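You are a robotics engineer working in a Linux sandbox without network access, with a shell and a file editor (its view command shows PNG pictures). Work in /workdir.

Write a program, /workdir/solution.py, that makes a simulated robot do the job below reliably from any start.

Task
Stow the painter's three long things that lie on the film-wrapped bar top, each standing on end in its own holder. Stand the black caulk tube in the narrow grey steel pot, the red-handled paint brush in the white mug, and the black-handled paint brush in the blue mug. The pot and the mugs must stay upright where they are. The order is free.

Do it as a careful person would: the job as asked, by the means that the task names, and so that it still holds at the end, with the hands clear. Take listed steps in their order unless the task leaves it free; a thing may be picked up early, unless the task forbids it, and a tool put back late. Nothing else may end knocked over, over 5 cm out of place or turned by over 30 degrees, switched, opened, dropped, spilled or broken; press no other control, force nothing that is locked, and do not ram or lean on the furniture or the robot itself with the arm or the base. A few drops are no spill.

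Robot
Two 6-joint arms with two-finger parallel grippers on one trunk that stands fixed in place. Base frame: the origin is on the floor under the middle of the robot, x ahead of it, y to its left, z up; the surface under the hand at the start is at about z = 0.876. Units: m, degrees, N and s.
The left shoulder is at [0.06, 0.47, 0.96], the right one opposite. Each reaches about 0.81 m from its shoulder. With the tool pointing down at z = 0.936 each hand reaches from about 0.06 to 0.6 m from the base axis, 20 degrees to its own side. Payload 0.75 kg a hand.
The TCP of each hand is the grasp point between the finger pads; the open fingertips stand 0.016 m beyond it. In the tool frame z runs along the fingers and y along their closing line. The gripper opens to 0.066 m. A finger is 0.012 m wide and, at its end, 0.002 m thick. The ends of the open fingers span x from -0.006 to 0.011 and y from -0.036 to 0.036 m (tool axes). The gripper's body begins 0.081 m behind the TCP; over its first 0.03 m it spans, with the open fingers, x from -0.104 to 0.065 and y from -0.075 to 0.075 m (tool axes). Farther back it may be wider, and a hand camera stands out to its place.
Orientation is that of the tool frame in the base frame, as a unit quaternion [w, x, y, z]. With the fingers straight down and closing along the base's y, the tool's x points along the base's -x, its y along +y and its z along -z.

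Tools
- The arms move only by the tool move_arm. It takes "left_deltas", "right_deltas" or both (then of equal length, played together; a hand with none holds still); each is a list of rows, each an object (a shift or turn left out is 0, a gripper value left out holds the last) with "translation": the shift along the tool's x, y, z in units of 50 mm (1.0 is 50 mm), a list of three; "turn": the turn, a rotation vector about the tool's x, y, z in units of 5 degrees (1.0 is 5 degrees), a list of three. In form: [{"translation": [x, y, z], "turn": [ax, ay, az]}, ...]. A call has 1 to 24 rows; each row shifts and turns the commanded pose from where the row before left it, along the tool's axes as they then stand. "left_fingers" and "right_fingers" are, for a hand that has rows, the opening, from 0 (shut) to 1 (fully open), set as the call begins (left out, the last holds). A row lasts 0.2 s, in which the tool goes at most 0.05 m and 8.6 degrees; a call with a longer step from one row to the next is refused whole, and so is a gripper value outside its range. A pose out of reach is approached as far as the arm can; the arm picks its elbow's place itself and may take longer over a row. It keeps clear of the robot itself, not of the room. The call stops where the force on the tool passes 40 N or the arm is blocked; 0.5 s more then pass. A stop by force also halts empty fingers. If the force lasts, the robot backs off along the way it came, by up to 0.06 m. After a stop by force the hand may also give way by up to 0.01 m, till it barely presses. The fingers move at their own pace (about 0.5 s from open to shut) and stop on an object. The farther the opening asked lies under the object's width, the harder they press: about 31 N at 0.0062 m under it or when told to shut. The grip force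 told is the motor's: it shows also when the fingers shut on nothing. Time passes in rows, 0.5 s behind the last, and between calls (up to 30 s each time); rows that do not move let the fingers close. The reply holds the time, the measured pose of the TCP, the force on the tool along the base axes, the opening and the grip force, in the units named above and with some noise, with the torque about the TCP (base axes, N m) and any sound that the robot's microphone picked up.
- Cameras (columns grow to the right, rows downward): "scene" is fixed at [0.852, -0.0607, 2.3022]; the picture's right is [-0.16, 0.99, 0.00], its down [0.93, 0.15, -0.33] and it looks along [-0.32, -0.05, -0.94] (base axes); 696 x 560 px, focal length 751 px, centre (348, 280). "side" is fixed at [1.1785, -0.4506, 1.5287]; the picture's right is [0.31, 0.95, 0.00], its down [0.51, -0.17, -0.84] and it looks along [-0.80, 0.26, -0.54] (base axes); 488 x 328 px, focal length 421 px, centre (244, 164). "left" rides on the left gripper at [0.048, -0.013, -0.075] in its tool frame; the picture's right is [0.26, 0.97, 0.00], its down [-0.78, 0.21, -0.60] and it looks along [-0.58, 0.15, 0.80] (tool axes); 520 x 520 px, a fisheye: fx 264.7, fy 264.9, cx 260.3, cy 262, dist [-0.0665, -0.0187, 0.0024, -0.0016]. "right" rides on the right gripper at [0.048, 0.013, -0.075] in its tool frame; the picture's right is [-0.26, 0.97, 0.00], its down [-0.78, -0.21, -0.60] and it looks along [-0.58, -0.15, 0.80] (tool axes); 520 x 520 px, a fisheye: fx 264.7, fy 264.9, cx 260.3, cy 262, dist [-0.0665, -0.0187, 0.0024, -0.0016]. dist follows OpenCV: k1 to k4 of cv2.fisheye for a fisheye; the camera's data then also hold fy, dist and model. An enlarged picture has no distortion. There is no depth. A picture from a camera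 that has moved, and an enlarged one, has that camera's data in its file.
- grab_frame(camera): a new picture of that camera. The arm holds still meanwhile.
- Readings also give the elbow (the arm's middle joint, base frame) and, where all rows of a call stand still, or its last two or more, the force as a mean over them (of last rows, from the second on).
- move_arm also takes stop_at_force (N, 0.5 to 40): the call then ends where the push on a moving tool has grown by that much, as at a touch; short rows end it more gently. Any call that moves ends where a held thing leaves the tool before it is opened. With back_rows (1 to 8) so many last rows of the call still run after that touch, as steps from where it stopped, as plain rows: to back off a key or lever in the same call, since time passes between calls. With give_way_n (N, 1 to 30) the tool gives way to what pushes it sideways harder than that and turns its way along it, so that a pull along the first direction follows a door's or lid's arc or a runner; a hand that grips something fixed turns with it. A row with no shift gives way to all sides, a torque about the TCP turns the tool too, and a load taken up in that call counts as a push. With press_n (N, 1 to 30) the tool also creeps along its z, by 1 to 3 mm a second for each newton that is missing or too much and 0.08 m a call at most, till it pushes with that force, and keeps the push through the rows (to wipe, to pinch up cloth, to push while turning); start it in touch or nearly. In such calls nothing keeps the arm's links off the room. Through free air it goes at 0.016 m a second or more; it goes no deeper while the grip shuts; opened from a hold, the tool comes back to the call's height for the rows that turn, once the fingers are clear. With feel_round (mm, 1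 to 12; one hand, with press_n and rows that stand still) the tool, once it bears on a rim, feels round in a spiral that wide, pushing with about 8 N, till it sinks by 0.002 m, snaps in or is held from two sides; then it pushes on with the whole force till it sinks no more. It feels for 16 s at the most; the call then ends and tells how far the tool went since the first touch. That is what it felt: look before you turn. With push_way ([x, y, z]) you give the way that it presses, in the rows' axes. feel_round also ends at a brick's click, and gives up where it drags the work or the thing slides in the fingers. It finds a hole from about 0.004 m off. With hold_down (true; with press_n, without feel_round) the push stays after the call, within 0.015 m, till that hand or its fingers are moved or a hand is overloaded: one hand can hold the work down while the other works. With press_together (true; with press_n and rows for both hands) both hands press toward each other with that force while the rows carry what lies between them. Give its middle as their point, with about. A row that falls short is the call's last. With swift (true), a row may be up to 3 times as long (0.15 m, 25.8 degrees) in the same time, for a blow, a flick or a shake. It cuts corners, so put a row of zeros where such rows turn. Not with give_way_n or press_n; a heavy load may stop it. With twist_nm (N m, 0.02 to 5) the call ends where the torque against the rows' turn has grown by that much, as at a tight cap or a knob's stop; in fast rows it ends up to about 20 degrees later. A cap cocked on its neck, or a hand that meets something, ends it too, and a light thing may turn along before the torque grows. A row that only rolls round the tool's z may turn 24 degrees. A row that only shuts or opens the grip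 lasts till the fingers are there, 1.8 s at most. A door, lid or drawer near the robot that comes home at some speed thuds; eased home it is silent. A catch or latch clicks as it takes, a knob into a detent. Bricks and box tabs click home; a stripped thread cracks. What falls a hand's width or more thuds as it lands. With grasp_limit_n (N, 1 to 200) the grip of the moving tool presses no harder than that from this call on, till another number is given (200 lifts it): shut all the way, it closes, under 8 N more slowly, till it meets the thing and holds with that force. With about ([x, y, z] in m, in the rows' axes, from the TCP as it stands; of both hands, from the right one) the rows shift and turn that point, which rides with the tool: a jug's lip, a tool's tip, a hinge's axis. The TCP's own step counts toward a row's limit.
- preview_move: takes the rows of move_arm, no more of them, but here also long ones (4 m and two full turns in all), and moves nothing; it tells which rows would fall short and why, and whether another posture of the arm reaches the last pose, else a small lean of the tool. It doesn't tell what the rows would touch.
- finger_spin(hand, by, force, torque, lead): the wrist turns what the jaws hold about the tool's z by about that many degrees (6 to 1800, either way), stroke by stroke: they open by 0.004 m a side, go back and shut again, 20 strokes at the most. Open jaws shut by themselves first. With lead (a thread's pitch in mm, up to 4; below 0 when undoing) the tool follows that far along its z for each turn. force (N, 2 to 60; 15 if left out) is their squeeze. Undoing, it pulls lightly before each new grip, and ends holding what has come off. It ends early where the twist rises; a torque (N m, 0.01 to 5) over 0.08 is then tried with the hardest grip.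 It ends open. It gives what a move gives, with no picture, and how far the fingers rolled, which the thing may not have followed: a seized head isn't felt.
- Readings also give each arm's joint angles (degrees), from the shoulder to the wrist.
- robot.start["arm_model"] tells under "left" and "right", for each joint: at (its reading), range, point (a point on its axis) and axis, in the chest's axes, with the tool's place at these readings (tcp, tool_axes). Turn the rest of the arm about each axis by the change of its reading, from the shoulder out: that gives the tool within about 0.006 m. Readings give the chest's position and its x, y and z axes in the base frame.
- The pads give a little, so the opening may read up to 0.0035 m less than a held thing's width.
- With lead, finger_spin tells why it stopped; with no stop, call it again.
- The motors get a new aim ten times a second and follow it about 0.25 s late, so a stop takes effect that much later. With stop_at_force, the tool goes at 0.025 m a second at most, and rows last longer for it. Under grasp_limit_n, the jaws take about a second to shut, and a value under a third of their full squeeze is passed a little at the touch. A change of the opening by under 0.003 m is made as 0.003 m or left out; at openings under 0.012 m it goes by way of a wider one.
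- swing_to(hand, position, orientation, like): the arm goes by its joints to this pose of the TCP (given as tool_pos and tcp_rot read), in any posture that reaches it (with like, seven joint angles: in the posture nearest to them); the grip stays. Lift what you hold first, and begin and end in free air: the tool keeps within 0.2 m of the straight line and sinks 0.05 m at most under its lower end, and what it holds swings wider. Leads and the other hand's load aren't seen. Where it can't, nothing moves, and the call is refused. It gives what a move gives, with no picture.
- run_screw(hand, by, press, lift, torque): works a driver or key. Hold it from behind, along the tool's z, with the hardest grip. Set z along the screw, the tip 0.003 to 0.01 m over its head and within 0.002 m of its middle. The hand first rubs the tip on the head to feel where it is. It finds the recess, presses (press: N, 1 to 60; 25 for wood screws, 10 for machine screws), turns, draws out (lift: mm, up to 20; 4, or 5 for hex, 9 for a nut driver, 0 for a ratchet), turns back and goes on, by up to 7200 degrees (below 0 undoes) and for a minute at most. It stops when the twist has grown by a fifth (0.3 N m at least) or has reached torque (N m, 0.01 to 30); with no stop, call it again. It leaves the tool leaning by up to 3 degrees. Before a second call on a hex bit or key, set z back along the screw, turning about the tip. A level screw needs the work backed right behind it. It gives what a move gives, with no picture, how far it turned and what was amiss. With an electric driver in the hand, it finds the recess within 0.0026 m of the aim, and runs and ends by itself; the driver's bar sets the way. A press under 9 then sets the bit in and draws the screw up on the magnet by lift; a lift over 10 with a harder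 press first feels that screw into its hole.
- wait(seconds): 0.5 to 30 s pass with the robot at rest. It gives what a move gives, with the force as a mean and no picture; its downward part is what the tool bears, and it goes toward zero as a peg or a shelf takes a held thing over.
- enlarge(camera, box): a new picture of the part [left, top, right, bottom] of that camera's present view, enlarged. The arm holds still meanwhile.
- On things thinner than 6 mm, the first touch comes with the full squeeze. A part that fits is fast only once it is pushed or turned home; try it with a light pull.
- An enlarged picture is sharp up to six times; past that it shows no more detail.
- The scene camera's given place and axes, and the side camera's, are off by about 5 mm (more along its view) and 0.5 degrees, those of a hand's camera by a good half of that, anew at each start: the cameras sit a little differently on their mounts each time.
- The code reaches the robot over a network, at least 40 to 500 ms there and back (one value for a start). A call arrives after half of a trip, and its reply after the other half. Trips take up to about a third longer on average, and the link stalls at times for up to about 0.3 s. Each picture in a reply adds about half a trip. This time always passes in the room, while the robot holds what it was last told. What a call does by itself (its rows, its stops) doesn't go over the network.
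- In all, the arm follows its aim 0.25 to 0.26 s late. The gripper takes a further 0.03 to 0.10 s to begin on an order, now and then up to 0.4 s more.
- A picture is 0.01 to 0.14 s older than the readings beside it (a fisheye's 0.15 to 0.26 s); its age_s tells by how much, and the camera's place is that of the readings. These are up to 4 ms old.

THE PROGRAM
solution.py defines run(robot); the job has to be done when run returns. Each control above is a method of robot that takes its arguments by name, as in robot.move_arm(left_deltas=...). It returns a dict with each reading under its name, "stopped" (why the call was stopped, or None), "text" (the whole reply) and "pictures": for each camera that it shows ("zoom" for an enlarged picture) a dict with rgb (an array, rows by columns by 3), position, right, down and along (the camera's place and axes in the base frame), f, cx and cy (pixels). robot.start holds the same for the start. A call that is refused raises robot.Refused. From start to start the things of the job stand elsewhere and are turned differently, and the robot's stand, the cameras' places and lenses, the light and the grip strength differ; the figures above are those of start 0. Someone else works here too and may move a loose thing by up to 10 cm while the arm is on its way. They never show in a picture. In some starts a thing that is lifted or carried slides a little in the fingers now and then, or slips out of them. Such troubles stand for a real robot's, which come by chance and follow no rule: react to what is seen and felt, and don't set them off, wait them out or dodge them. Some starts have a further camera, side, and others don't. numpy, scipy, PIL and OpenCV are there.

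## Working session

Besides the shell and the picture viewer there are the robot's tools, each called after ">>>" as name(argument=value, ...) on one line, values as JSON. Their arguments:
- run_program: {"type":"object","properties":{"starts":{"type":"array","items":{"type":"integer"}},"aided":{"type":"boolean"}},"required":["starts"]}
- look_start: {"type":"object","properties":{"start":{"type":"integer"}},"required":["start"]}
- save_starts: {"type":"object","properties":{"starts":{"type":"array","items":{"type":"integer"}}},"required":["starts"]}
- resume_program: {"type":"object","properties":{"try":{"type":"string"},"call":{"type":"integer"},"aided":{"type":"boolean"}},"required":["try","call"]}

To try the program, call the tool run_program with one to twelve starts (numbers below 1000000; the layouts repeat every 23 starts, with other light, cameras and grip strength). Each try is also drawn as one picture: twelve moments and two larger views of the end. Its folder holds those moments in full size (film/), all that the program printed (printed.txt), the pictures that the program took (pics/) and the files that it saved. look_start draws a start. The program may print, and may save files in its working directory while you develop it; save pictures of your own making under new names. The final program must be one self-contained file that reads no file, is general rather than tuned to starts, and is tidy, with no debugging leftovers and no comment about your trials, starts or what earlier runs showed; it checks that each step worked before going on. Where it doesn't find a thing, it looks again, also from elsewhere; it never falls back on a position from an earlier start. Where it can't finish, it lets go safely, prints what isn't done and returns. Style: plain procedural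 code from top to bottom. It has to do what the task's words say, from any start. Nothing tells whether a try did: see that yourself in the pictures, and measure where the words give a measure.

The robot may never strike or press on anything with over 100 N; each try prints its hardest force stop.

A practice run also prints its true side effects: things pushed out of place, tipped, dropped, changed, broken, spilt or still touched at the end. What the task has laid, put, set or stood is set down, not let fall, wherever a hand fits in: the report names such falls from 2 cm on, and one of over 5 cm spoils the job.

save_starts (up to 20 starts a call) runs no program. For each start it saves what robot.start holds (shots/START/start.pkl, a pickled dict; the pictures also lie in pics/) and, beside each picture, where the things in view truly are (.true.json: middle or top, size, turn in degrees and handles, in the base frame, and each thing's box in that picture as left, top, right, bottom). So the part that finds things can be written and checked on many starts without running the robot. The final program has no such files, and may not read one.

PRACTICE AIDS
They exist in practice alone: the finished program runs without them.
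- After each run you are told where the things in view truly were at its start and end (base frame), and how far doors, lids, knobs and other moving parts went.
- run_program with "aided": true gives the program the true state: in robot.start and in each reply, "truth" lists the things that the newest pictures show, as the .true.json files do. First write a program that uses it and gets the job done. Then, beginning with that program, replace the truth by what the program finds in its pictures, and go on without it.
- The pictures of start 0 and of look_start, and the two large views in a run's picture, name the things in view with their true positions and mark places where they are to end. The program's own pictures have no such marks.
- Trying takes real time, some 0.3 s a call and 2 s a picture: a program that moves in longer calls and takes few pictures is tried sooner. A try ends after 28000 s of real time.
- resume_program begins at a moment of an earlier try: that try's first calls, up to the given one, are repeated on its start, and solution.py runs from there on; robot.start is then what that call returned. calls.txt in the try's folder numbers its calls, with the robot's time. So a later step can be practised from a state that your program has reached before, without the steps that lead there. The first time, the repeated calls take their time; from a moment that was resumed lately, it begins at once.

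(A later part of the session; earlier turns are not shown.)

```bash
cd /workdir/work; sed -n 800,1250p main.py; cat harness.py
```

```text
    trail, touch = 0, False
    for _ in range(50):
        tool = tool_pose(job, hand)
        miss = place(goal, tip) - place(tool, tip)
        aside, short = np.linalg.norm(miss[:2]), way * miss[2]
        if aside < tolerance and short < 0.002 + min(trail, 0.03) / 5 or touch or trail > 0.06:
            break
        step = np.clip(short + 0.002, 0, 4 * tolerance) * (aside < 1.5 * tolerance)
        move(job, hand, shift(way * (step - short) * EZ) @ goal, 0.25)
        gone = way * (tool_pose(job, hand) - tool)[2, 3]
        trail = max(trail + step - gone, 0)
        touch = way < 0 and job.now[hand + '_force'][2] > TOUCH and gone < 0.002 + step / 2
    return short


def ease(job, hand, limit):
    """Raise the aim till the hand presses down with no more than limit, but not so far that it lifts."""
    height = tool_pose(job, hand)[2, 3]
    for _ in range(6):
        force = job.now[hand + '_force'][2]
        if force < limit or tool_pose(job, hand)[2, 3] > height + 0.001:
            break
        move(job, hand, shift(max((force - limit) / 2500, 0.003) * EZ) @ tool_pose(job, hand), 0.25)


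def set_fingers(job, hand, opening):
    for _ in range(3):
        job.now = job.robot.move_arm(**{hand + '_deltas': [STILL] * 4, hand + '_fingers': opening})
        if not job.now['stopped']:
            break


def let_go(job, hand):
    """Open the fingers and draw them straight back."""
    job.held = None
    set_fingers(job, hand, 1)
    settle(job, hand, tool_pose(job, hand) @ shift(-BACK_OFF * EZ), 0.008, pace=0.4)


def park(job, hand):
    """Bring an empty hand back over the robot's own platform, out of the cameras' way."""
    if tool_pose(job, hand)[2, 3] < TOP + 0.07:
        let_go(job, hand)
    elif job.now[hand + '_width'] < 0.06:
        set_fingers(job, hand, 1)
    goal = frame(spin(EZ, SIDE[hand]) @ np.diag([-1, 1, -1]), (0.14, -0.2 * SIDE[hand], 1.1))
    if np.linalg.norm(difference(tool_pose(job, hand), goal)[0]) > 0.03:
        travel(job, hand, goal)


# ---------------------------------------------------------------- looking

def grab(job, camera):
    return prepare(job.robot.grab_frame(camera=camera)['pictures'][camera])


def without_gripper(job, hand, view):
    finger = FINGER + job.now[hand + '_width'] / 2 * EY
    for corners in (finger, finger * [1, -1, 1], RAIL):
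        view = hiding(view, place(tool_pose(job, hand), corners), 3)
    return view


def hand_view(job, hand):
    """A picture from the hand's camera, less what the gripper itself covers."""
    return without_gripper(job, hand, grab(job, hand))


def close_view(job, hand, view, point, radius):
    """An enlarged part of the hand camera's view: what lies within radius of point."""
    half = radius * view['f'] / np.linalg.norm(point - view['position'])
    middle = np.clip(project(view, point), half, len(view['rgb']) - half)
    box = np.concatenate([middle - half, middle + half]).astype(int).tolist()
    return without_gripper(job, hand, prepare(job.robot.enlarge(camera=hand, box=box)['pictures']['zoom']))


def fixed_view(job, camera):
    """A picture from a fixed camera, less what the arms cover."""
    view = grab(job, camera)
    if camera == 'scene':
        view['position'] = view['position'] + job.offset
    cube = np.array(list(itertools.product((-0.8, 0.8), repeat=3)))
    for a, b, radius in links(job, 'left') + links(job, 'right'):
        view = hiding(view, np.vstack([a + radius * cube, b + radius * cube]))
    return view


def search_near(view, kind, pose, half, leeway):
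    """Look for a thing within half of where it was."""
    if kind in BORE:
        return find_upright(view, kind, [key_point(kind, pose)], half, leeway)
    if upright(pose):
        steps = np.linspace(-half, half, int(half / 0.005) + 1)
        guesses = [shift([x, y, z]) @ pose for x in steps for y in steps for z in (-leeway, 0, leeway)]
        return best_fit([view], kind, guesses, (0.01, 0.01, leeway, 4 * leeway, 4 * leeway, 0))
    angles = np.arctan2(pose[1, 2], pose[0, 2]) + np.radians(np.arange(-12, 13, 4))
    return find_lying(view, kind, key_point(kind, pose), (half, half), angles, leeway)


def search_bar(view, kind, standing=False):
    """Look for a thing anywhere on the bar."""
    if kind in BORE or standing:
        centres = [np.array([x, y, level(kind, True)])
                   for x in np.arange(0.3, 0.8, 0.14) for y in np.arange(-0.63, 0.64, 0.14)]
        return find_upright(view, kind, centres, 0.07, 0.003)
    centre = np.array([0.52, 0, level(kind, False)])
    return find_lying(view, kind, centre, (0.28, 0.68), np.radians(np.arange(0, 360, 4)), 0.003)


def at_home(job, kind, pose):
    """Whether a thing at pose is upright and in or over its holder."""
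    return (HOME.get(kind) in job.poses and upright(pose)
            and np.hypot(*(pose - job.poses[HOME[kind]])[:2, 3]) < RADIUS[HOME[kind]] + 0.015)


def survey(job, view, kinds=KINDS):
    """Bring the places of these things up to date, and note which are missing. Tells whether one has moved."""
    def note(kind, pose):
        job.poses[kind] = with_handle(view, kind, pose) if kind in ('blue', 'white') else pose
        job.missing.discard(kind)
        job.ground += [point[:2] for point in place(pose, np.outer([0, 0.21 * (kind in HOME)], EZ))]
        return hiding_thing(view, kind, pose)

    before = dict(job.poses)
    kinds = [kind for kind in KINDS if kind in kinds and kind != job.held
             and not any(kind in (thing, HOME[thing]) for thing in job.stowed)]
    for kind in set(KINDS) - set(kinds) - job.missing:
        view = hiding_thing(view, kind, job.poses[kind])
    for kind in kinds:
        if kind not in job.missing and trace(view, kind, before[kind], 0.002)['usable'].mean() > 0.65:
            rise = level(kind, upright(before[kind])) - key_point(kind, before[kind])[2]
            score, pose = search_near(view, kind, shift(rise * EZ) @ before[kind], 0.02, 0.003)
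            if score > SURE:
                view = note(kind, pose)
            else:
                job.missing.add(kind)
    for kind, standing in [(kind, False) for kind in kinds] + [('tube', True)]:
        if kind in kinds and kind in job.missing:
            score, pose = search_bar(view, kind, standing)
            if score > SURE and not at_home(job, kind, pose):
                view = note(kind, pose)
    if 'broom' not in job.poses:
        score, pose = find_broom(view)
        if score > SURE:
            job.poses['broom'] = pose
    return any(np.linalg.norm((before[kind] - job.poses[kind])[:3, 3]) > 0.02 for kind in before)


def find_things(job):
    """Survey the bar with both arms out of the way, and look from elsewhere for whatever is missing."""
    for hand in SIDE:
        park(job, hand)
    view = fixed_view(job, 'scene')
    for kind in list(job.stowed):
        if search_bar(view, kind)[0] > SURE + 0.08:
            job.stowed.remove(kind)
            job.missing |= {kind, HOME[kind]}
    survey(job, view)
    for kind in HOME:
        if kind in job.missing and kind in job.poses and upright(job.poses[kind]):
            look_into(job, kind)
    if job.missing and 'side' in job.robot.start['pictures']:
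        survey(job, fixed_view(job, 'side'), job.missing)
    for hand, aside in itertools.product(SIDE, (0.12, 0.32)):
        if job.missing:
            outward = turn(np.radians(-50) * EY) @ frame(np.diag([1, -1, -1]))
            travel(job, hand, shift([0.4, -aside * SIDE[hand], 1.2]) @ outward)
            survey(job, hand_view(job, hand), job.missing)
            park(job, hand)


def find_again(job, view, kind):
    """A thing's pose as a hand's camera sees it, provided that it is still about where it was."""
    score, pose = search_near(view, kind, job.poses[kind], 0.05, 0.012)
    moved = np.linalg.norm((key_point(kind, pose) - key_point(kind, job.poses[kind]))[:2])
    if score > 0.35 and moved < 0.03 + 0.005 * job.setbacks:
        return pose
    job.missing.add(kind)
    survey(job, view, [kind])
    raise Setback('the %s is not where it was' % NAME[kind])


def correct_scene(job, kind, pose):
    """The hand's camera has found a thing at pose: put the scene camera's error right by it."""
    error = (key_point(kind, pose) - key_point(kind, job.poses[kind])) * [1, 1, 0]
    if np.linalg.norm(job.offset + error) < 0.035:
        job.offset = job.offset + error
        job.poses = {other: shift(error) @ job.poses[other] for other in job.poses}


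def see_held(job, hand, view):
    """Measure the grip as it is now: the thing may have slid or swung in the fingers. Tells whether it was seen."""
    kind, tool = job.held, tool_pose(job, hand)
    if kind == 'tube':
        swung = [tool @ inv(grip_for(kind, tilt)) for tilt in np.radians(np.arange(-25, 41))]
        ring, pose = find_ring(view, np.array([pose @ shift(slid * EZ) for pose in swung
                                               for slid in np.arange(-0.06, 0.03, 0.0007)]))
        close = close_view(job, hand, view, pose[:3, 3], 0.07)
        foot, pose = find_foot(close, pose)
        _, pose = best_fit([view, close], kind, [pose], (0.003, 0.003, 0.003, 0.02, 0.02, 0), FINE[1:] * 2)
        seen = min(ring, foot) > 0.4
    else:
        guesses = [tool @ inv(grip_for(kind, tilt)) @ shift(slid * EZ) for tilt in np.radians(np.arange(-25, 36, 5))
                   for slid in np.arange(-0.03, 0.035, 0.01)]
        score, pose = best_fit([view], kind, guesses, (0.004, 0.003, 0.008, 0.03, 0.08, 0.05))
        seen = score > 0.2
    if seen:
        job.poses[kind], job.grip = pose, inv(pose) @ tool
    return seen


def in_place(view, kind, pose, stretch, tolerance):
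    """Whether the edges along this stretch of a thing lie where the pose puts them."""
    edge = trace(view, kind, pose, 0.004)
    part = (edge['points'][:, 2] > stretch[0]) & (edge['points'][:, 2] < stretch[1]) & (edge['strength'] > 0.5)
    return part.sum() > 4 and np.median(np.abs(edge['offset'] / edge['scale'])[part]) < tolerance


def see_holder(job, hand, view, pose, freedom):
    """The held thing's holder in an enlarged picture: its likeness, its pose and that picture."""
    holder = HOME[job.held]
    close = close_view(job, hand, view, key_point(holder, pose) - 0.015 * EZ, RADIUS[holder] + 0.025)
    rest = hiding_thing(close, job.held, held_pose(job, hand))
    return *best_fit([rest], holder, [pose], freedom, (0.008, 0.005) + FINE), close


def see_standing(job, hand, kind, pose):
    """Look whether a thing stands in its holder, which is about at pose. If so, note it as stowed."""
    holder, view = HOME[kind], hand_view(job, hand)
    _, pose = search_near(hiding_thing(view, kind, job.poses[kind]), holder, pose, 0.02, 0.008)
    score, thing = find_standing(view, kind, pose, unit(view['position'] - pose[:3, 3]) @ pose[:3, :3])
    seat = inv(pose) @ thing
    if score > 0.4 and seat[2, 3] < 0.025 and seat[2, 2] > np.cos(np.radians(40)):
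        job.poses[kind] = shift(job.poses[holder][:3, 3]) @ seat
        job.missing -= {kind, holder}
        job.stowed.append(kind)


def look_into(job, kind):
    """Look with a hand's camera whether a thing that went missing stands in its holder."""
    holder, grip = job.poses[HOME[kind]], grip_for(kind, np.radians(15))
    job.poses[kind] = shift(holder[:3, 3]) @ seat_for(kind, 0, 0)
    spots = np.array([shift(holder[:3, 3]) @ seat_for(kind, a, 0) @ grip @ shift(-0.12 * EZ)
                      for a in np.radians(np.arange(0, 360, 10))])
    costs = {hand: hazard(job, hand, inverse(hand, spots), obstacles(job, hand))[0] for hand in SIDE}
    hand = min(SIDE, key=lambda hand: costs[hand].min())
    travel(job, hand, spots[costs[hand].argmin()])
    see_standing(job, hand, kind, holder)
    park(job, hand)


# ---------------------------------------------------------------- the steps

def pick(job, hand, kind, grip, face):
    """Take a thing from the bar and lift it."""
    travel(job, hand, approach(hand, facing(kind, job.poses[kind], face), grip, LOOK))
    if survey(job, fixed_view(job, 'scene')):
        raise Setback('something on the bar was moved')
    pose = facing(kind, find_again(job, hand_view(job, hand), kind), face)
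    for distance in (0.07, 0.05) if upright(pose) else (0.06, 0.03):
        settle(job, hand, approach(hand, pose, grip, distance), 0.003)
        score, seen = search_near(hand_view(job, hand), kind, pose, 0.015, 0.012)
        if score < 0.27 or np.linalg.norm(key_point(kind, seen) - key_point(kind, pose)) > 0.014:
            raise Setback('the %s is not where it was' % NAME[kind])
        pose = facing(kind, seen, face)
    correct_scene(job, kind, pose)
    if upright(pose):
        short = [settle(job, hand, approach(hand, pose, grip, distance), 0.003, 0.3) for distance in (0.025, 0)][-1]
    else:
        # A flat brush needs the fingertips right down on the film.
        deeper = 0.008 * (kind != 'tube')
        short = creep(job, hand, shift(-deeper * EZ) @ pose @ grip, 0.002) - deeper
        ease(job, hand, 10)
    if short > 0.01:
        raise Setback('the fingers do not get round the %s' % NAME[kind])
    set_fingers(job, hand, 0)
    if abs(job.now[hand + '_width'] - 2 * RADIUS[kind] + 0.002) > 0.007:
        raise Setback('the fingers missed the %s' % NAME[kind])
    job.held, job.grip = kind, grip
    tool, load = tool_pose(job, hand), load_balls(kind, grip)
    lifts = np.array([raised(hand, shift(aside * heading(a)) @ tool, 0.06)
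                      for aside in (0, 0.015) for a in np.radians(np.arange(0, 360, 45))])
    costs = hazard(job, hand, inverse(hand, lifts), obstacles(job, hand, [kind]), load)[0]
    settle(job, hand, lifts[costs.argmin()], 0.006, pace=0.4)


def carry(job, hand):
    """Bring the held thing upright over its holder. Returns the seat, and the holder's pose as the hand sees it."""
    kind, holder, grip = job.held, HOME[job.held], job.grip
    job.poses[kind] = held_pose(job, hand)
    survey(job, fixed_view(job, 'scene'))
    cost, seat = best_seat(job, hand, kind, grip)
    if not np.isfinite(cost):
        raise Setback('the %s hand does not reach the %s' % (hand, NAME[holder]))
    over = shift(job.poses[holder][:3, 3] + (LENGTH[holder] + HOVER) * EZ) @ seat @ grip @ peek(hand, kind)
    travel(job, hand, over, load_balls(kind, grip), [kind])
    view = hand_view(job, hand)
    if not see_held(job, hand, view):
        raise Setback('the %s is not seen where the fingers should hold it' % NAME[kind])
    slid, swung = map(np.linalg.norm, difference(grip, job.grip))
    if slid > 0.012 or swung > np.radians(6):
        raise Setback('the %s moved in the fingers' % NAME[kind])
    if survey(job, fixed_view(job, 'scene')):
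        raise Setback('something on the bar was moved')
    pose = find_again(job, hiding_thing(view, kind, job.poses[kind]), holder)
    return seat, see_holder(job, hand, view, pose, (0.004, 0.004, 0.006, 0.03, 0.03, 0))[1]


def insert(job, hand, seat, pose):
    """Lower the held thing into its holder till it stands on the bottom, or take it out again.

    Returns the holder's pose as last seen.
    """
    def goal_for(gap):
        height = place(inv(pose) @ tool_pose(job, hand), tip)[2] - FLOOR[holder]
        return shift((depth + gap - height) * EZ) @ pose @ shift(height * EZ) @ seat @ job.grip

    kind, holder, tip = job.held, HOME[job.held], inv(job.grip)[:3, 3]
    depth = LENGTH[holder] - FLOOR[holder]
    for gap, tolerance in STAGES[kind]:
        if creep(job, hand, goal_for(gap), tolerance, tip) > 0.01:
            break
        view = hand_view(job, hand)
        score, seen, close = see_holder(job, hand, view, pose, (0.004, 0.004, 3e-4, 0.001, 0.001, 0))
        steady = in_place(view, kind, held_pose(job, hand), (GRIP_AT[kind] - 0.02, 0.2), 0.7 * tolerance)
        if gap > 0:
            steady &= in_place(close, kind, held_pose(job, hand), (-0.001, 0.011 if kind == 'tube' else 0.06), tolerance)
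        if score > 0.3 and steady:
            pose = seen
        elif gap > 0 or score < 0.2 and gap > -0.04:
            break
    else:
        if creep(job, hand, goal_for(-depth - 0.015), 0.003, tip) < 0.028:
            return pose
    creep(job, hand, goal_for(HOVER), 0.003, tip, way=1)
    raise Setback('the %s did not go into the %s' % (NAME[kind], NAME[holder]))


def release(job, hand):
    """Ease the push on a thing that has been set down, and let go of it."""
    job.poses[job.held] = held_pose(job, hand)
    ease(job, hand, 3)
    let_go(job, hand)


def stand(job, hand):
    """Stand the held thing in its holder, and check that it stays there."""
    kind = job.held
    seat, pose = carry(job, hand)
    try:
        pose = insert(job, hand, seat, pose)
        release(job, hand)
    except Setback:
        if job.held:
            raise
        let_go(job, hand)
    job.missing.add(kind)
    see_standing(job, hand, kind, pose)
    if kind in job.missing:
        raise Setback('the %s is not seen standing in the %s' % (NAME[kind], NAME[HOME[kind]]))


def lay_down(job, hand):
    """Lay the held thing on a free part of the bar, if possible where it can be taken to its holder from."""
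    kind, load = job.held, load_balls(job.held, job.grip)
    options = []
    for spot in free_spots(job, hand, kind):
        cost = pick_cost(job, hand, kind, spot, job.grip)
        if np.isfinite(cost):
            options.append((cost, spot))
    options = sorted(options, key=lambda option: option[0])[:40]
    options = [(cost + min(best_grip(job, kind, spot)[0], 99), spot) for cost, spot in options]
    for _, spot in sorted(options, key=lambda option: option[0])[:4]:
        try:
            travel(job, hand, raised(hand, spot @ job.grip, 0.05), load, [kind])
            settle(job, hand, shift(0.025 * EZ) @ spot @ job.grip, 0.004)
            break
        except Setback:
            if not job.held:
                raise
    tool = tool_pose(job, hand)
    creep(job, hand, shift((TOP - tool[2, 3]) * EZ) @ tool, 0.003)
    job.missing.add(kind)
    release(job, hand)


def run(robot):
    job = SimpleNamespace(robot=robot, now=robot.start, poses={}, missing=set(KINDS), ground=[],
                          offset=np.zeros(3), held=None, grip=None, stowed=[], setbacks=0)
    picks, patience = dict.fromkeys(HOME, 0), 0
    for count in range(50):
        try:
            if job.held and patience > 0 and count < 40:
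                patience -= 1
                stand(job, hand)
                job.setbacks = 0
            elif job.held:
                lay_down(job, hand)
            else:
                find_things(job)
                left = [kind for kind in HOME if kind not in job.stowed and picks[kind] < 5
                        and not job.missing & {kind, HOME[kind]}]
                if not left or count >= 40:
                    break
                kind = min(left, key=lambda kind: picks[kind] // 2)
                picks[kind], patience = picks[kind] + 1, 6
                cost, hand, grip, face = best_grip(job, kind, job.poses[kind])
                if not np.isfinite(cost):
                    raise Setback('neither hand can get at the %s' % NAME[kind])
                pick(job, hand, kind, grip, face)
        except (Setback, robot.Refused) as setback:
            job.setbacks += 1
            print('Setback: %s.' % setback)
    for kind in HOME:
        done = 'Done' if kind in job.stowed else 'NOT done'
        print('%s: the %s in the %s.' % (done, NAME[kind], NAME[HOME[kind]]))


# ======================= development harness
import pickle as _pickle, traceback as _tb
_LOG = []
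def _f(x, n=1): return np.array2string(np.round(np.asarray(x, float), n), separator=',', suppress_small=True).replace(' ', '')
def _pp(kind, p): return '%s ax%s' % (_f(key_point(kind, p) * 1000, 0), _f(p[:3, 2], 3))
class _R:
    def __init__(s, r): s.r, s.start, s.Refused, s.n, s.pic = r, r.start, r.Refused, 0, 0
    def __getattr__(s, name):
        def f(**kw):
            out = getattr(s.r, name)(**kw); s.n += 1
            _LOG.append(('call', s.n, name, kw, {k: v for k, v in out.items() if k != 'pictures'},
                         {c: {k: (cv2.imencode('.png', v)[1] if k == 'rgb' else v) for k, v in p.items()} for c, p in out.get('pictures', {}).items()}))
            if name == 'move_arm':
                h = 'left' if 'left_deltas' in kw else 'right'
                extra = {k: v for k, v in kw.items() if 'deltas' not in k}
                if extra or out['stopped'] or 'reach' in out['text'] or _VERBOSE:
                    print('  #%d t%.0f %s rows %d %s pos %s F %s w %.4f %s %s' % (s.n, out['time_s'], h, len(kw[h + '_deltas']), extra, _f(np.array(out[h + '_tool_pos']) * 1000), _f(out[h + '_force'], 0), out[h + '_width'], out['stopped'] or '', [l for l in out['text'].split('\n') if 'reach' in l] or ''))
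            elif name == 'grab_frame': print('  #%d picture %s' % (s.n, kw['camera']))
            return out
        return f
_VERBOSE = False
def _wrap(name, show):
    g = globals().get(name)
    if g is None: return
    def f(*a, **k):
        out = g(*a, **k)
        try: show(a, out)
        except Exception as e: print('show', name, repr(e))
        return out
    globals()[name] = f
def _s1(a, o):
    _LOG.append(('fit', a[1], o[0], o[1]))
    if 'dist' in a[0] or o[0] < 0.6 or np.linalg.norm((o[1] - a[2])[:2, 3]) > 0.006: print('    near %s %.2f %s' % (a[1], o[0], _pp(a[1], o[1])))
_wrap('search_near', _s1)
_QUIET = [0]
_wrap('search_bar', lambda a, o: print('    bar %s %.2f %s' % (a[1], o[0], _pp(a[1], o[1]))))
_wrap('find_broom', lambda a, o: print('    broom %.2f %s' % (o[0], _pp('broom', o[1]))))
def _s2(a, o):
    job, kind = a[0], a[0].held; g = job.grip; p = job.poses[kind]; sc = likeness(a[2], kind, p); _LOG.append(('held', kind, sc, p))
    print('    held %s %s %.2f/%.2f tcp in thing %s tilt %.1f side %.1f foot %s ax %s' % (kind, o, sc, _LAST[-1][0], _f(g[:3, 3] * 1000), np.degrees(np.arcsin(-g[2, 2])), np.degrees(np.arcsin(g[2, 1])), _f(p[:3, 3] * 1000), _f(p[:3, 2], 3)))
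_wrap('see_held', _s2)
_LAST = []
_wrap('best_fit', lambda a, o: _LAST.append(o))
def _s5(a, o):
    e = trace(a[0], a[1], a[2], 0.004); near = (e['points'][:, 2] > a[3][0]) & (e['points'][:, 2] < a[3][1]) & (e['strength'] > 0.5)
    print('    in_place', a[3], o, 'n %d median %.2f mm' % (near.sum(), 1000 * np.median(np.abs(e['offset'] / e['scale'])[near]) if near.any() else 0))
_wrap('in_place', _s5)
_wrap('find_ring', lambda a, o: print('    ring %.2f' % o[0], end=''))
_wrap('find_foot', lambda a, o: print('    foot %.2f' % o[0], end=''))
_wrap('ease', lambda a, o: print('    EASE z %.1f Fz %.0f' % (a[0].now[a[1] + '_tool_pos'][2] * 1000, a[0].now[a[1] + '_force'][2])))
_wrap('creep', lambda a, o: print('    CREEP short %.1f Fz %.0f z %.1f' % (o * 1000, a[0].now[a[1] + '_force'][2], a[0].now[a[1] + '_tool_pos'][2] * 1000)))
_wrap('best_grip', lambda a, o: a[0].held or print('PLAN %s cost %.2f %s tilt %.0f' % (a[1], o[0], o[1], np.degrees(np.arcsin(-o[2][2, 2])))))
_wrap('correct_scene', lambda a, o: print('    offset', _f(a[0].offset * 1000)))
def _s4(a, o):
    job, kind = a[0], a[0].held; o = o[1]; p = tool_pose(job, a[1]) @ inv(job.grip); rel = inv(o) @ p
    _LOG.append(('held', kind, 0, p)); _LOG.append(('fit', HOME[kind], _LAST[-1][0], o))
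    print('    SIGHT %.2f holder %s foot in holder %s ax %s' % (_LAST[-1][0], _pp(HOME[kind], o), _f(rel[:3, 3] * 1000), _f(rel[:3, 2], 3)))
_wrap('see_holder', _s4)
def _s3(a, o):
    kind = a[1]; _LOG.append(('held', kind, *o)); rel = inv(a[2]) @ o[1]
    print('    STAND', kind, 'thing %.2f foot %s lean %.0f' % (o[0], _f(rel[:3, 3] * 1000), np.degrees(np.arccos(rel[2, 2]))))
_wrap('find_standing', _s3)
_run = run
def run(robot):
    _LOG.append(('call', 0, 'start', {}, {k: v for k, v in robot.start.items() if k != 'pictures'}, {}))
    try: _run(_R(robot))
    except Exception: print(_tb.format_exc())
    finally:
        for e in _LOG[::-1]:
            if e[0] == 'call' and e[4].get('truth'):
                for t in e[4]['truth']:
                    if 'tilt' in t: print('END', t['name'], t['centre'], 'tilt', t['tilt'], t['foot_top_z'])
                break
        _pickle.dump(_LOG, open('log.pkl', 'wb'))
```

```bash
cd /workdir/work; ls; ls ../runs | tail -20; cat pr.sh; cat rel2.py; cat lg.py; cat edlib.py
```

```text
a.png
b.png
c.png
common.py
cr.py
e1.py
e2.py
e3.py
e4.py
e5.py
e6.py
e7.py
e8.py
e9.py
ed1.py
ed2.py
ed3.py
ed4.py
edlib.py
exp_com.py
exp_zoom.py
fr.py
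h1.py
h10.py
h2.py
h3.py
h4.py
h5.py
h6.py
h7.py
h8.py
h9.py
harness.py
kin.py
lag.py
lg.py
m0.png
m1.png
m1.py
m2.png
m3.png
main.py
main_v1.py
main_v2.py
main_v3.py
montage.py
o1.txt
o2.txt
ov.py
p0.txt
p1.txt
pr.sh
rel.py
rel2.py
seats.pkl
sim1.py
st.py
t1.py
t10.py
t11.py
t12.py
t13.py
t2.py
t3.py
t4.py
t5.py
t6.py
t7.py
t8.py
t9.py
test1.py
test2.py
tile.py
vis.py
zv.py
006_start1
007_start1
008_start2
009_start1
010_start1
011_start1
012_start1
012_start10
012_start4
013_start1
014_start1
014_start10
014_start4
015_start1
016_start4
017_start10
018_start101
018_start102
018_start103
018_start104
#!/bin/bash
# pr.sh RUN START : compact log
grep -v -E "^    near (blue|white|pot|red|black|tube) .*@|picture scene|^PLAN.*XX" ../runs/$(printf %03d $1)_start$2/printed.txt | sed -E 's/ \(the readings are from after the stop\).*//; s/stopped in row ([0-9]+) \((left|right) hand\): the force on the tool passed its limit at/STOP r\1/' | cut -c1-170
from lg import *
for r in sys.argv[1:]:
    L=[e for e in pickle.load(open(rundir(r)+'/log.pkl','rb')) if e[0]=='call']
    for i,e in enumerate(L):
        if e[2]=='move_arm' and 1 in (e[3].get('left_fingers'),e[3].get('right_fingers')):
            h='left' if 'left_deltas' in e[3] else 'right'
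            prev=[x for x in L[:i] if x[2]=='move_arm'][-1][4]
            if not(0.035<prev[h+'_width']<0.039 and prev[h+'_tool_pos'][2]>0.98): continue
            before=[x for x in L[:i] if x[2]=='grab_frame'][-1]; after=[x for x in L[i:] if x[2]=='grab_frame'][0]
            p0=np.array([x for x in L[:L.index(before)] if x[2]=='move_arm'][-1][4][h+'_tool_pos']); p1=np.array(prev[h+'_tool_pos'])
            for name,z in (('sash brush',0.883),('paint brush',0.892)):
                tb=[t for t in before[4]['truth'] if t['name']==name and abs(t['centre'][2]-1.06)<0.03]
                if not tb: continue
                tb=tb[0]; m=[t for t in before[4]['truth'] if 'top' in t and abs(t['top'][2]-z)<0.002][0]['top']
                ta=[t for t in after[4]['truth'] if t['name']==name][0]
                c=np.array(tb['centre'])+p1-p0
                print(r,e[1],name,'set: centre off',np.round((c-m)*1000),'tilt',tb['tilt'],tb['yaw'],'| after',np.round((np.array(ta['centre'])-m)*1000),ta['tilt'],ta['yaw'])
import pickle,sys,glob
from ov import *
def rundir(n):
    n=str(n)
    if ':' in n:
        a,b=n.split(':'); return f'/workdir/runs/{int(a):03d}_start{b}'
    return glob.glob(f'/workdir/runs/{int(n):03d}_*')[0]
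def read(n):
    """list of dicts: n, cam, view (masked), now, truth, fits"""
    L=pickle.load(open(rundir(n)+'/log.pkl','rb')); out=[]; now={}
    for e in L:
        if e[0]=='call':
            now={**now,**e[4]}
            for c,p in e[5].items():
                p=dict(p,rgb=cv2.imdecode(p['rgb'],1))
                out.append(dict(n=e[1],cam=c,pic=p,now=now,truth=e[4].get('truth'),fits=[]))
        elif out: out[-1]['fits'].append(e)
    return out
def job_of(e):
    class R:
        def grab_frame(s,camera): return {'pictures':{camera:e['pic']}}
    return SimpleNamespace(robot=R(),now=e['now'],poses={},offset=np.zeros(3),held=None,stowed=[],missing=set(),ground=[],setbacks=0)
def view_of(e):
    if e['cam']=='zoom': return prepare(e['pic'])
    return hand_view(job_of(e),e['cam']) if e['cam'] in SIDE else fixed_view(job_of(e),e['cam'])
if __name__=='__main__':
    E=read(sys.argv[1]); want=[int(a) for a in sys.argv[4:]]
    ims=[];lab=[]
    for e in E:
        if (want and e['n'] not in want) or (not want and e['cam'] in ('scene','side')): continue
        ims.append(overlay(view_of(e),[(f[1],f[3],(0,255,0) if f[0]=='fit' else (255,0,255)) for f in e['fits']],2))
        lab.append(f"{e['n']} "+' '.join(f'{f[1]} {f[2]:.2f}' for f in e['fits']))
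    sheet(ims,int(sys.argv[2]),int(sys.argv[3]),'a.png',lab)
class F:
    def __init__(s,p): s.p=p; s.s=open(p).read()
    def rep(s,a,b,cnt=1):
        assert s.s.count(a)==cnt,(a,s.s.count(a))
        s.s=s.s.replace(a,b)
    def between(s,a,b,new):
        i=s.s.index(a); j=s.s.index(b,i) if b else len(s.s)
        s.s=s.s[:i]+new+s.s[j:]
    def save(s): open(s.p,'w').write(s.s)
```

```bash
cd /workdir/work; ./pr.sh 018 104 | cut -c1-200 | head -220
```

```text
./pr.sh: line 3: printf: 018: invalid octal number
grep: ../runs/001_start104/printed.txt: No such file or directory
```

```bash
cd /workdir/work; ./pr.sh 18 104 | cut -c1-170 | head -220; python3 rel2.py 18:101 18:102 18:103 18:104
```

```text
    bar blue 0.72 [602.,64.,977.] ax[-0.023,0.003,1.]
    bar white 0.76 [496.,307.,975.] ax[-0.,-0.018,1.]
    bar pot 0.70 [548.,-334.,977.] ax[-0.01,-0.014,1.]
    bar tube 0.74 [497.,-217.,902.] ax[0.008,-1.,-0.]
    bar red 0.90 [409.,152.,891.] ax[-0.997,-0.009,0.071]
    bar black 0.73 [407.,73.,892.] ax[-1.,0.02,0.016]
    broom 0.76 [641.,234.,972.] ax[0.662,-0.148,-0.735]
PLAN tube cost 0.58 right tilt 15
  #8 picture right
    near tube 0.48 [487.,-222.,905.] ax[0.009,-0.998,-0.063]
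  #11 picture right
    near tube 0.48 [489.,-222.,901.] ax[0.013,-0.995,-0.1]
  #14 picture right
    near tube 0.44 [490.,-222.,903.] ax[0.005,-0.997,-0.083]
    offset [-6.4,-5.,0.]
    CREEP short 2.0 Fz 6 z 905.6
    EASE z 905.6 Fz 6
  #21 t36 right rows 4 {'right_fingers': 0} pos [490.9,-220.8,905.1] F [9.,3.,11.] w 0.0452  
  #26 picture right
    ring 0.62    foot 0.69    held tube True 0.39/0.36 tcp in thing [-0.7,-0.1,117.1] tilt 11.4 side 0.3 foot [478.1,-334.,1034.6] ax [0.014,-0.076,0.997]
    near pot 0.60 [542.,-344.,976.] ax[-0.035,-0.022,0.999]
    SIGHT 0.67 holder [542.,-343.,974.] ax[-0.016,-0.019,1.] foot in holder [-62.8,10.6,161.5] ax [0.031,-0.057,0.998]
    CREEP short 3.5 Fz 4 z 1124.4
  #38 picture right
    SIGHT 0.63 holder [542.,-341.,974.] ax[-0.016,-0.019,1.] foot in holder [0.,-2.6,133.5] ax [-0.003,0.001,1.]
    in_place (0.09799999999999999, 0.2) True n 16 median 0.52 mm
    in_place (-0.001, 0.011) True n 16 median 0.23 mm
    CREEP short 2.2 Fz 2 z 1105.2
  #46 picture right
    SIGHT 0.60 holder [543.,-341.,974.] ax[-0.016,-0.019,1.] foot in holder [0.2,-0.1,114.2] ax [-0.001,0.001,1.]
    in_place (0.09799999999999999, 0.2) True n 17 median 0.41 mm
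    in_place (-0.001, 0.011) True n 16 median 0.35 mm
    CREEP short -4.8 Fz 3 z 1071.1
  #56 picture right
    SIGHT 0.44 holder [542.,-341.,974.] ax[-0.016,-0.018,1.] foot in holder [1.1,-1.,80.1] ax [-0.003,-0.004,1.]
    in_place (0.09799999999999999, 0.2) True n 17 median 0.33 mm
    CREEP short 1.8 Fz 2 z 1042.8
  #62 picture right
    SIGHT 0.28 holder [541.,-340.,974.] ax[-0.016,-0.018,1.] foot in holder [0.,0.1,51.8] ax [-0.,0.002,1.]
    in_place (0.09799999999999999, 0.2) True n 17 median 0.32 mm
    CREEP short 19.2 Fz 18 z 999.2
    EASE z 999.0 Fz 3
  #76 t93 right rows 4 {'right_fingers': 1} pos [540.9,-343.4,994.9] F [-4.,-4.,2.] w 0.0660  
  #78 picture right
    near pot 0.35 [534.,-337.,978.] ax[-0.032,0.053,0.998]
    STAND tube thing 0.58 foot [1.8,1.6,4.7] lean 3
    bar tube 0.31 [794.,-609.,903.] ax[0.013,-0.979,0.205]
PLAN black cost 1.36 left tilt 5
  #84 picture left
    near black 0.54 [404.,70.,892.] ax[-0.999,0.044,0.026]
  #86 picture left
    near black 0.52 [403.,70.,894.] ax[-0.998,0.047,0.046]
  #89 picture left
    near black 0.49 [402.,70.,894.] ax[-0.998,0.051,0.041]
    offset [-4.8,-3.4,0.]
    CREEP short 5.3 Fz 16 z 903.6
    EASE z 903.6 Fz 8
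  #97 t123 left rows 4 {'left_fingers': 0} pos [402.3,71.2,903.6] F [2.,-3.,8.] w 0.0370  
  #104 picture left
    held black True 0.71/0.71 tcp in thing [10.3,1.7,151.3] tilt 2.8 side 0.1 foot [605.,59.3,1023.9] ax [0.183,-0.056,0.982]
    near blue 0.73 [600.,72.,995.] ax[-0.024,-0.021,0.999]
    SIGHT 0.62 holder [600.,73.,996.] ax[-0.025,-0.022,0.999] foot in holder [5.8,-12.8,123.] ax [0.207,-0.035,0.978]
    CREEP short -12.1 Fz 4 z 1155.3
  #109 picture left
    SIGHT 0.50 holder [598.,73.,996.] ax[-0.024,-0.022,0.999] foot in holder [12.6,-0.2,103.] ax [0.152,-0.046,0.987]
    in_place (0.129, 0.2) True n 20 median 0.41 mm
    in_place (-0.001, 0.06) True n 6 median 0.66 mm
    CREEP short 3.6 Fz 3 z 1121.0
  #114 picture left
    SIGHT 0.58 holder [597.,72.,996.] ax[-0.024,-0.021,0.999] foot in holder [10.6,-5.1,68.7] ax [0.142,-0.032,0.989]
    in_place (0.129, 0.2) True n 20 median 1.12 mm
    CREEP short 2.2 Fz 6 z 1046.4
    EASE z 1046.4 Fz 1
  #126 t160 left rows 4 {'left_fingers': 1} pos [616.8,62.,1044.6] F [-4.,4.,1.] w 0.0660  
  #129 picture left
    near blue 0.80 [597.,65.,982.] ax[-0.062,-0.032,0.998]
    STAND black thing 0.54 foot [-19.1,1.6,4.7] lean 31
    bar tube 0.27 [817.,-608.,903.] ax[-0.071,-0.984,0.166]
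    bar black 0.43 [405.,152.,892.] ax[-0.972,-0.235,-0.029]
PLAN red cost 0.36 left tilt 15
  #135 picture left
    near red 0.69 [407.,151.,892.] ax[-0.998,0.054,-0.022]
  #138 picture left
    near red 0.66 [405.,150.,893.] ax[-0.998,0.057,0.01]
  #140 picture left
    near red 0.51 [405.,150.,894.] ax[-0.998,0.058,0.005]
    offset [-4.4,-2.2,0.]
    CREEP short 5.8 Fz 15 z 903.3
    EASE z 903.3 Fz 10
  #147 t196 left rows 4 {'left_fingers': 0} pos [401.5,148.,903.2] F [-2.,2.,8.] w 0.0375  
  #154 picture left
    held red True 0.83/0.83 tcp in thing [9.2,2.4,151.8] tilt 12.9 side -1.4 foot [495.4,305.9,1022.9] ax [0.153,0.123,0.98]
    near white 0.78 [487.,317.,978.] ax[0.037,-0.018,0.999]
    SIGHT 0.50 holder [486.,318.,976.] ax[0.029,-0.01,1.] foot in holder [7.7,-11.2,141.9] ax [0.125,0.133,0.983]
    CREEP short -2.1 Fz 6 z 1145.1
  #160 picture left
    SIGHT 0.45 holder [487.,316.,976.] ax[0.029,-0.01,1.] foot in holder [10.9,7.2,113.] ax [0.129,0.083,0.988]
    in_place (0.129, 0.2) True n 20 median 0.30 mm
    in_place (-0.001, 0.06) True n 15 median 1.08 mm
    CREEP short -1.9 Fz 4 z 1095.3
  #166 picture left
    SIGHT 0.48 holder [488.,314.,976.] ax[0.029,-0.01,1.] foot in holder [11.5,8.1,63.3] ax [0.126,0.08,0.989]
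    in_place (0.129, 0.2) True n 20 median 0.25 mm
    CREEP short 16.9 Fz 16 z 1041.4
    EASE z 1041.5 Fz 1
  #180 t236 left rows 4 {'left_fingers': 1} pos [514.1,327.,1039.] F [-3.,5.,-0.] w 0.0660  
  #182 picture left
    near white 0.44 [487.,312.,976.] ax[0.012,-0.044,0.999]
    STAND red thing 0.32 foot [5.1,6.6,16.] lean 18
Setback: the red-handled brush is not seen standing in the white mug.
    bar tube 0.34 [804.,-606.,903.] ax[-0.014,-0.979,0.202]
    bar black 0.23 [696.,186.,892.] ax[-0.859,0.512,0.011]
    bar red 0.10 [431.,352.,892.] ax[-0.993,-0.118,0.004]
  #186 picture left
    near white 0.57 [487.,307.,977.] ax[-0.016,-0.056,0.998]
    STAND red thing 0.48 foot [2.5,2.8,3.1] lean 22
Done: the caulk tube in the steel pot.
Done: the black-handled brush in the blue mug.
Done: the red-handled brush in the white mug.
END latex caulk tube [0.545, -0.334, 1.02] tilt 0 [0.88, 1.16]
END sash brush [0.461, 0.293, 0.983] tilt 120 [0.883, 1.083]
END paint brush [0.628, 0.053, 0.992] tilt 61 [0.891, 1.093]
END mug [0.508, 0.3, 0.923] tilt 0 [0.876, 0.971]
18:101 247 sash brush set: centre off [ 22.  22. 108.] tilt 81 48.0 | after [ 22.  22. 110.] 78 46.0
18:102 137 paint brush set: centre off [ 23.   5. 112.] tilt 83 21.0 | after [ 28.   2. 100.] 61 2.0
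18:102 189 sash brush set: centre off [ 28.  20. 110.] tilt 81 39.0 | after [-26. -17. 100.] 120 -149.0
18:103 296 sash brush set: centre off [ 29. -12. 114.] tilt 83 -19.0 | after [  0. -30. 107.] 91 -96.0
18:103 363 paint brush set: centre off [  0. -33. 115.] tilt 85 -82.0 | after [ -3. -29. 102.] 92 -91.0
18:104 126 paint brush set: centre off [ 20.   0. 111.] tilt 84 -1.0 | after [ 28.  -7. 100.] 61 -13.0
18:104 180 sash brush set: centre off [ 27.  20. 116.] tilt 81 43.0 | after [-27. -16. 100.] 121 -148.0
```

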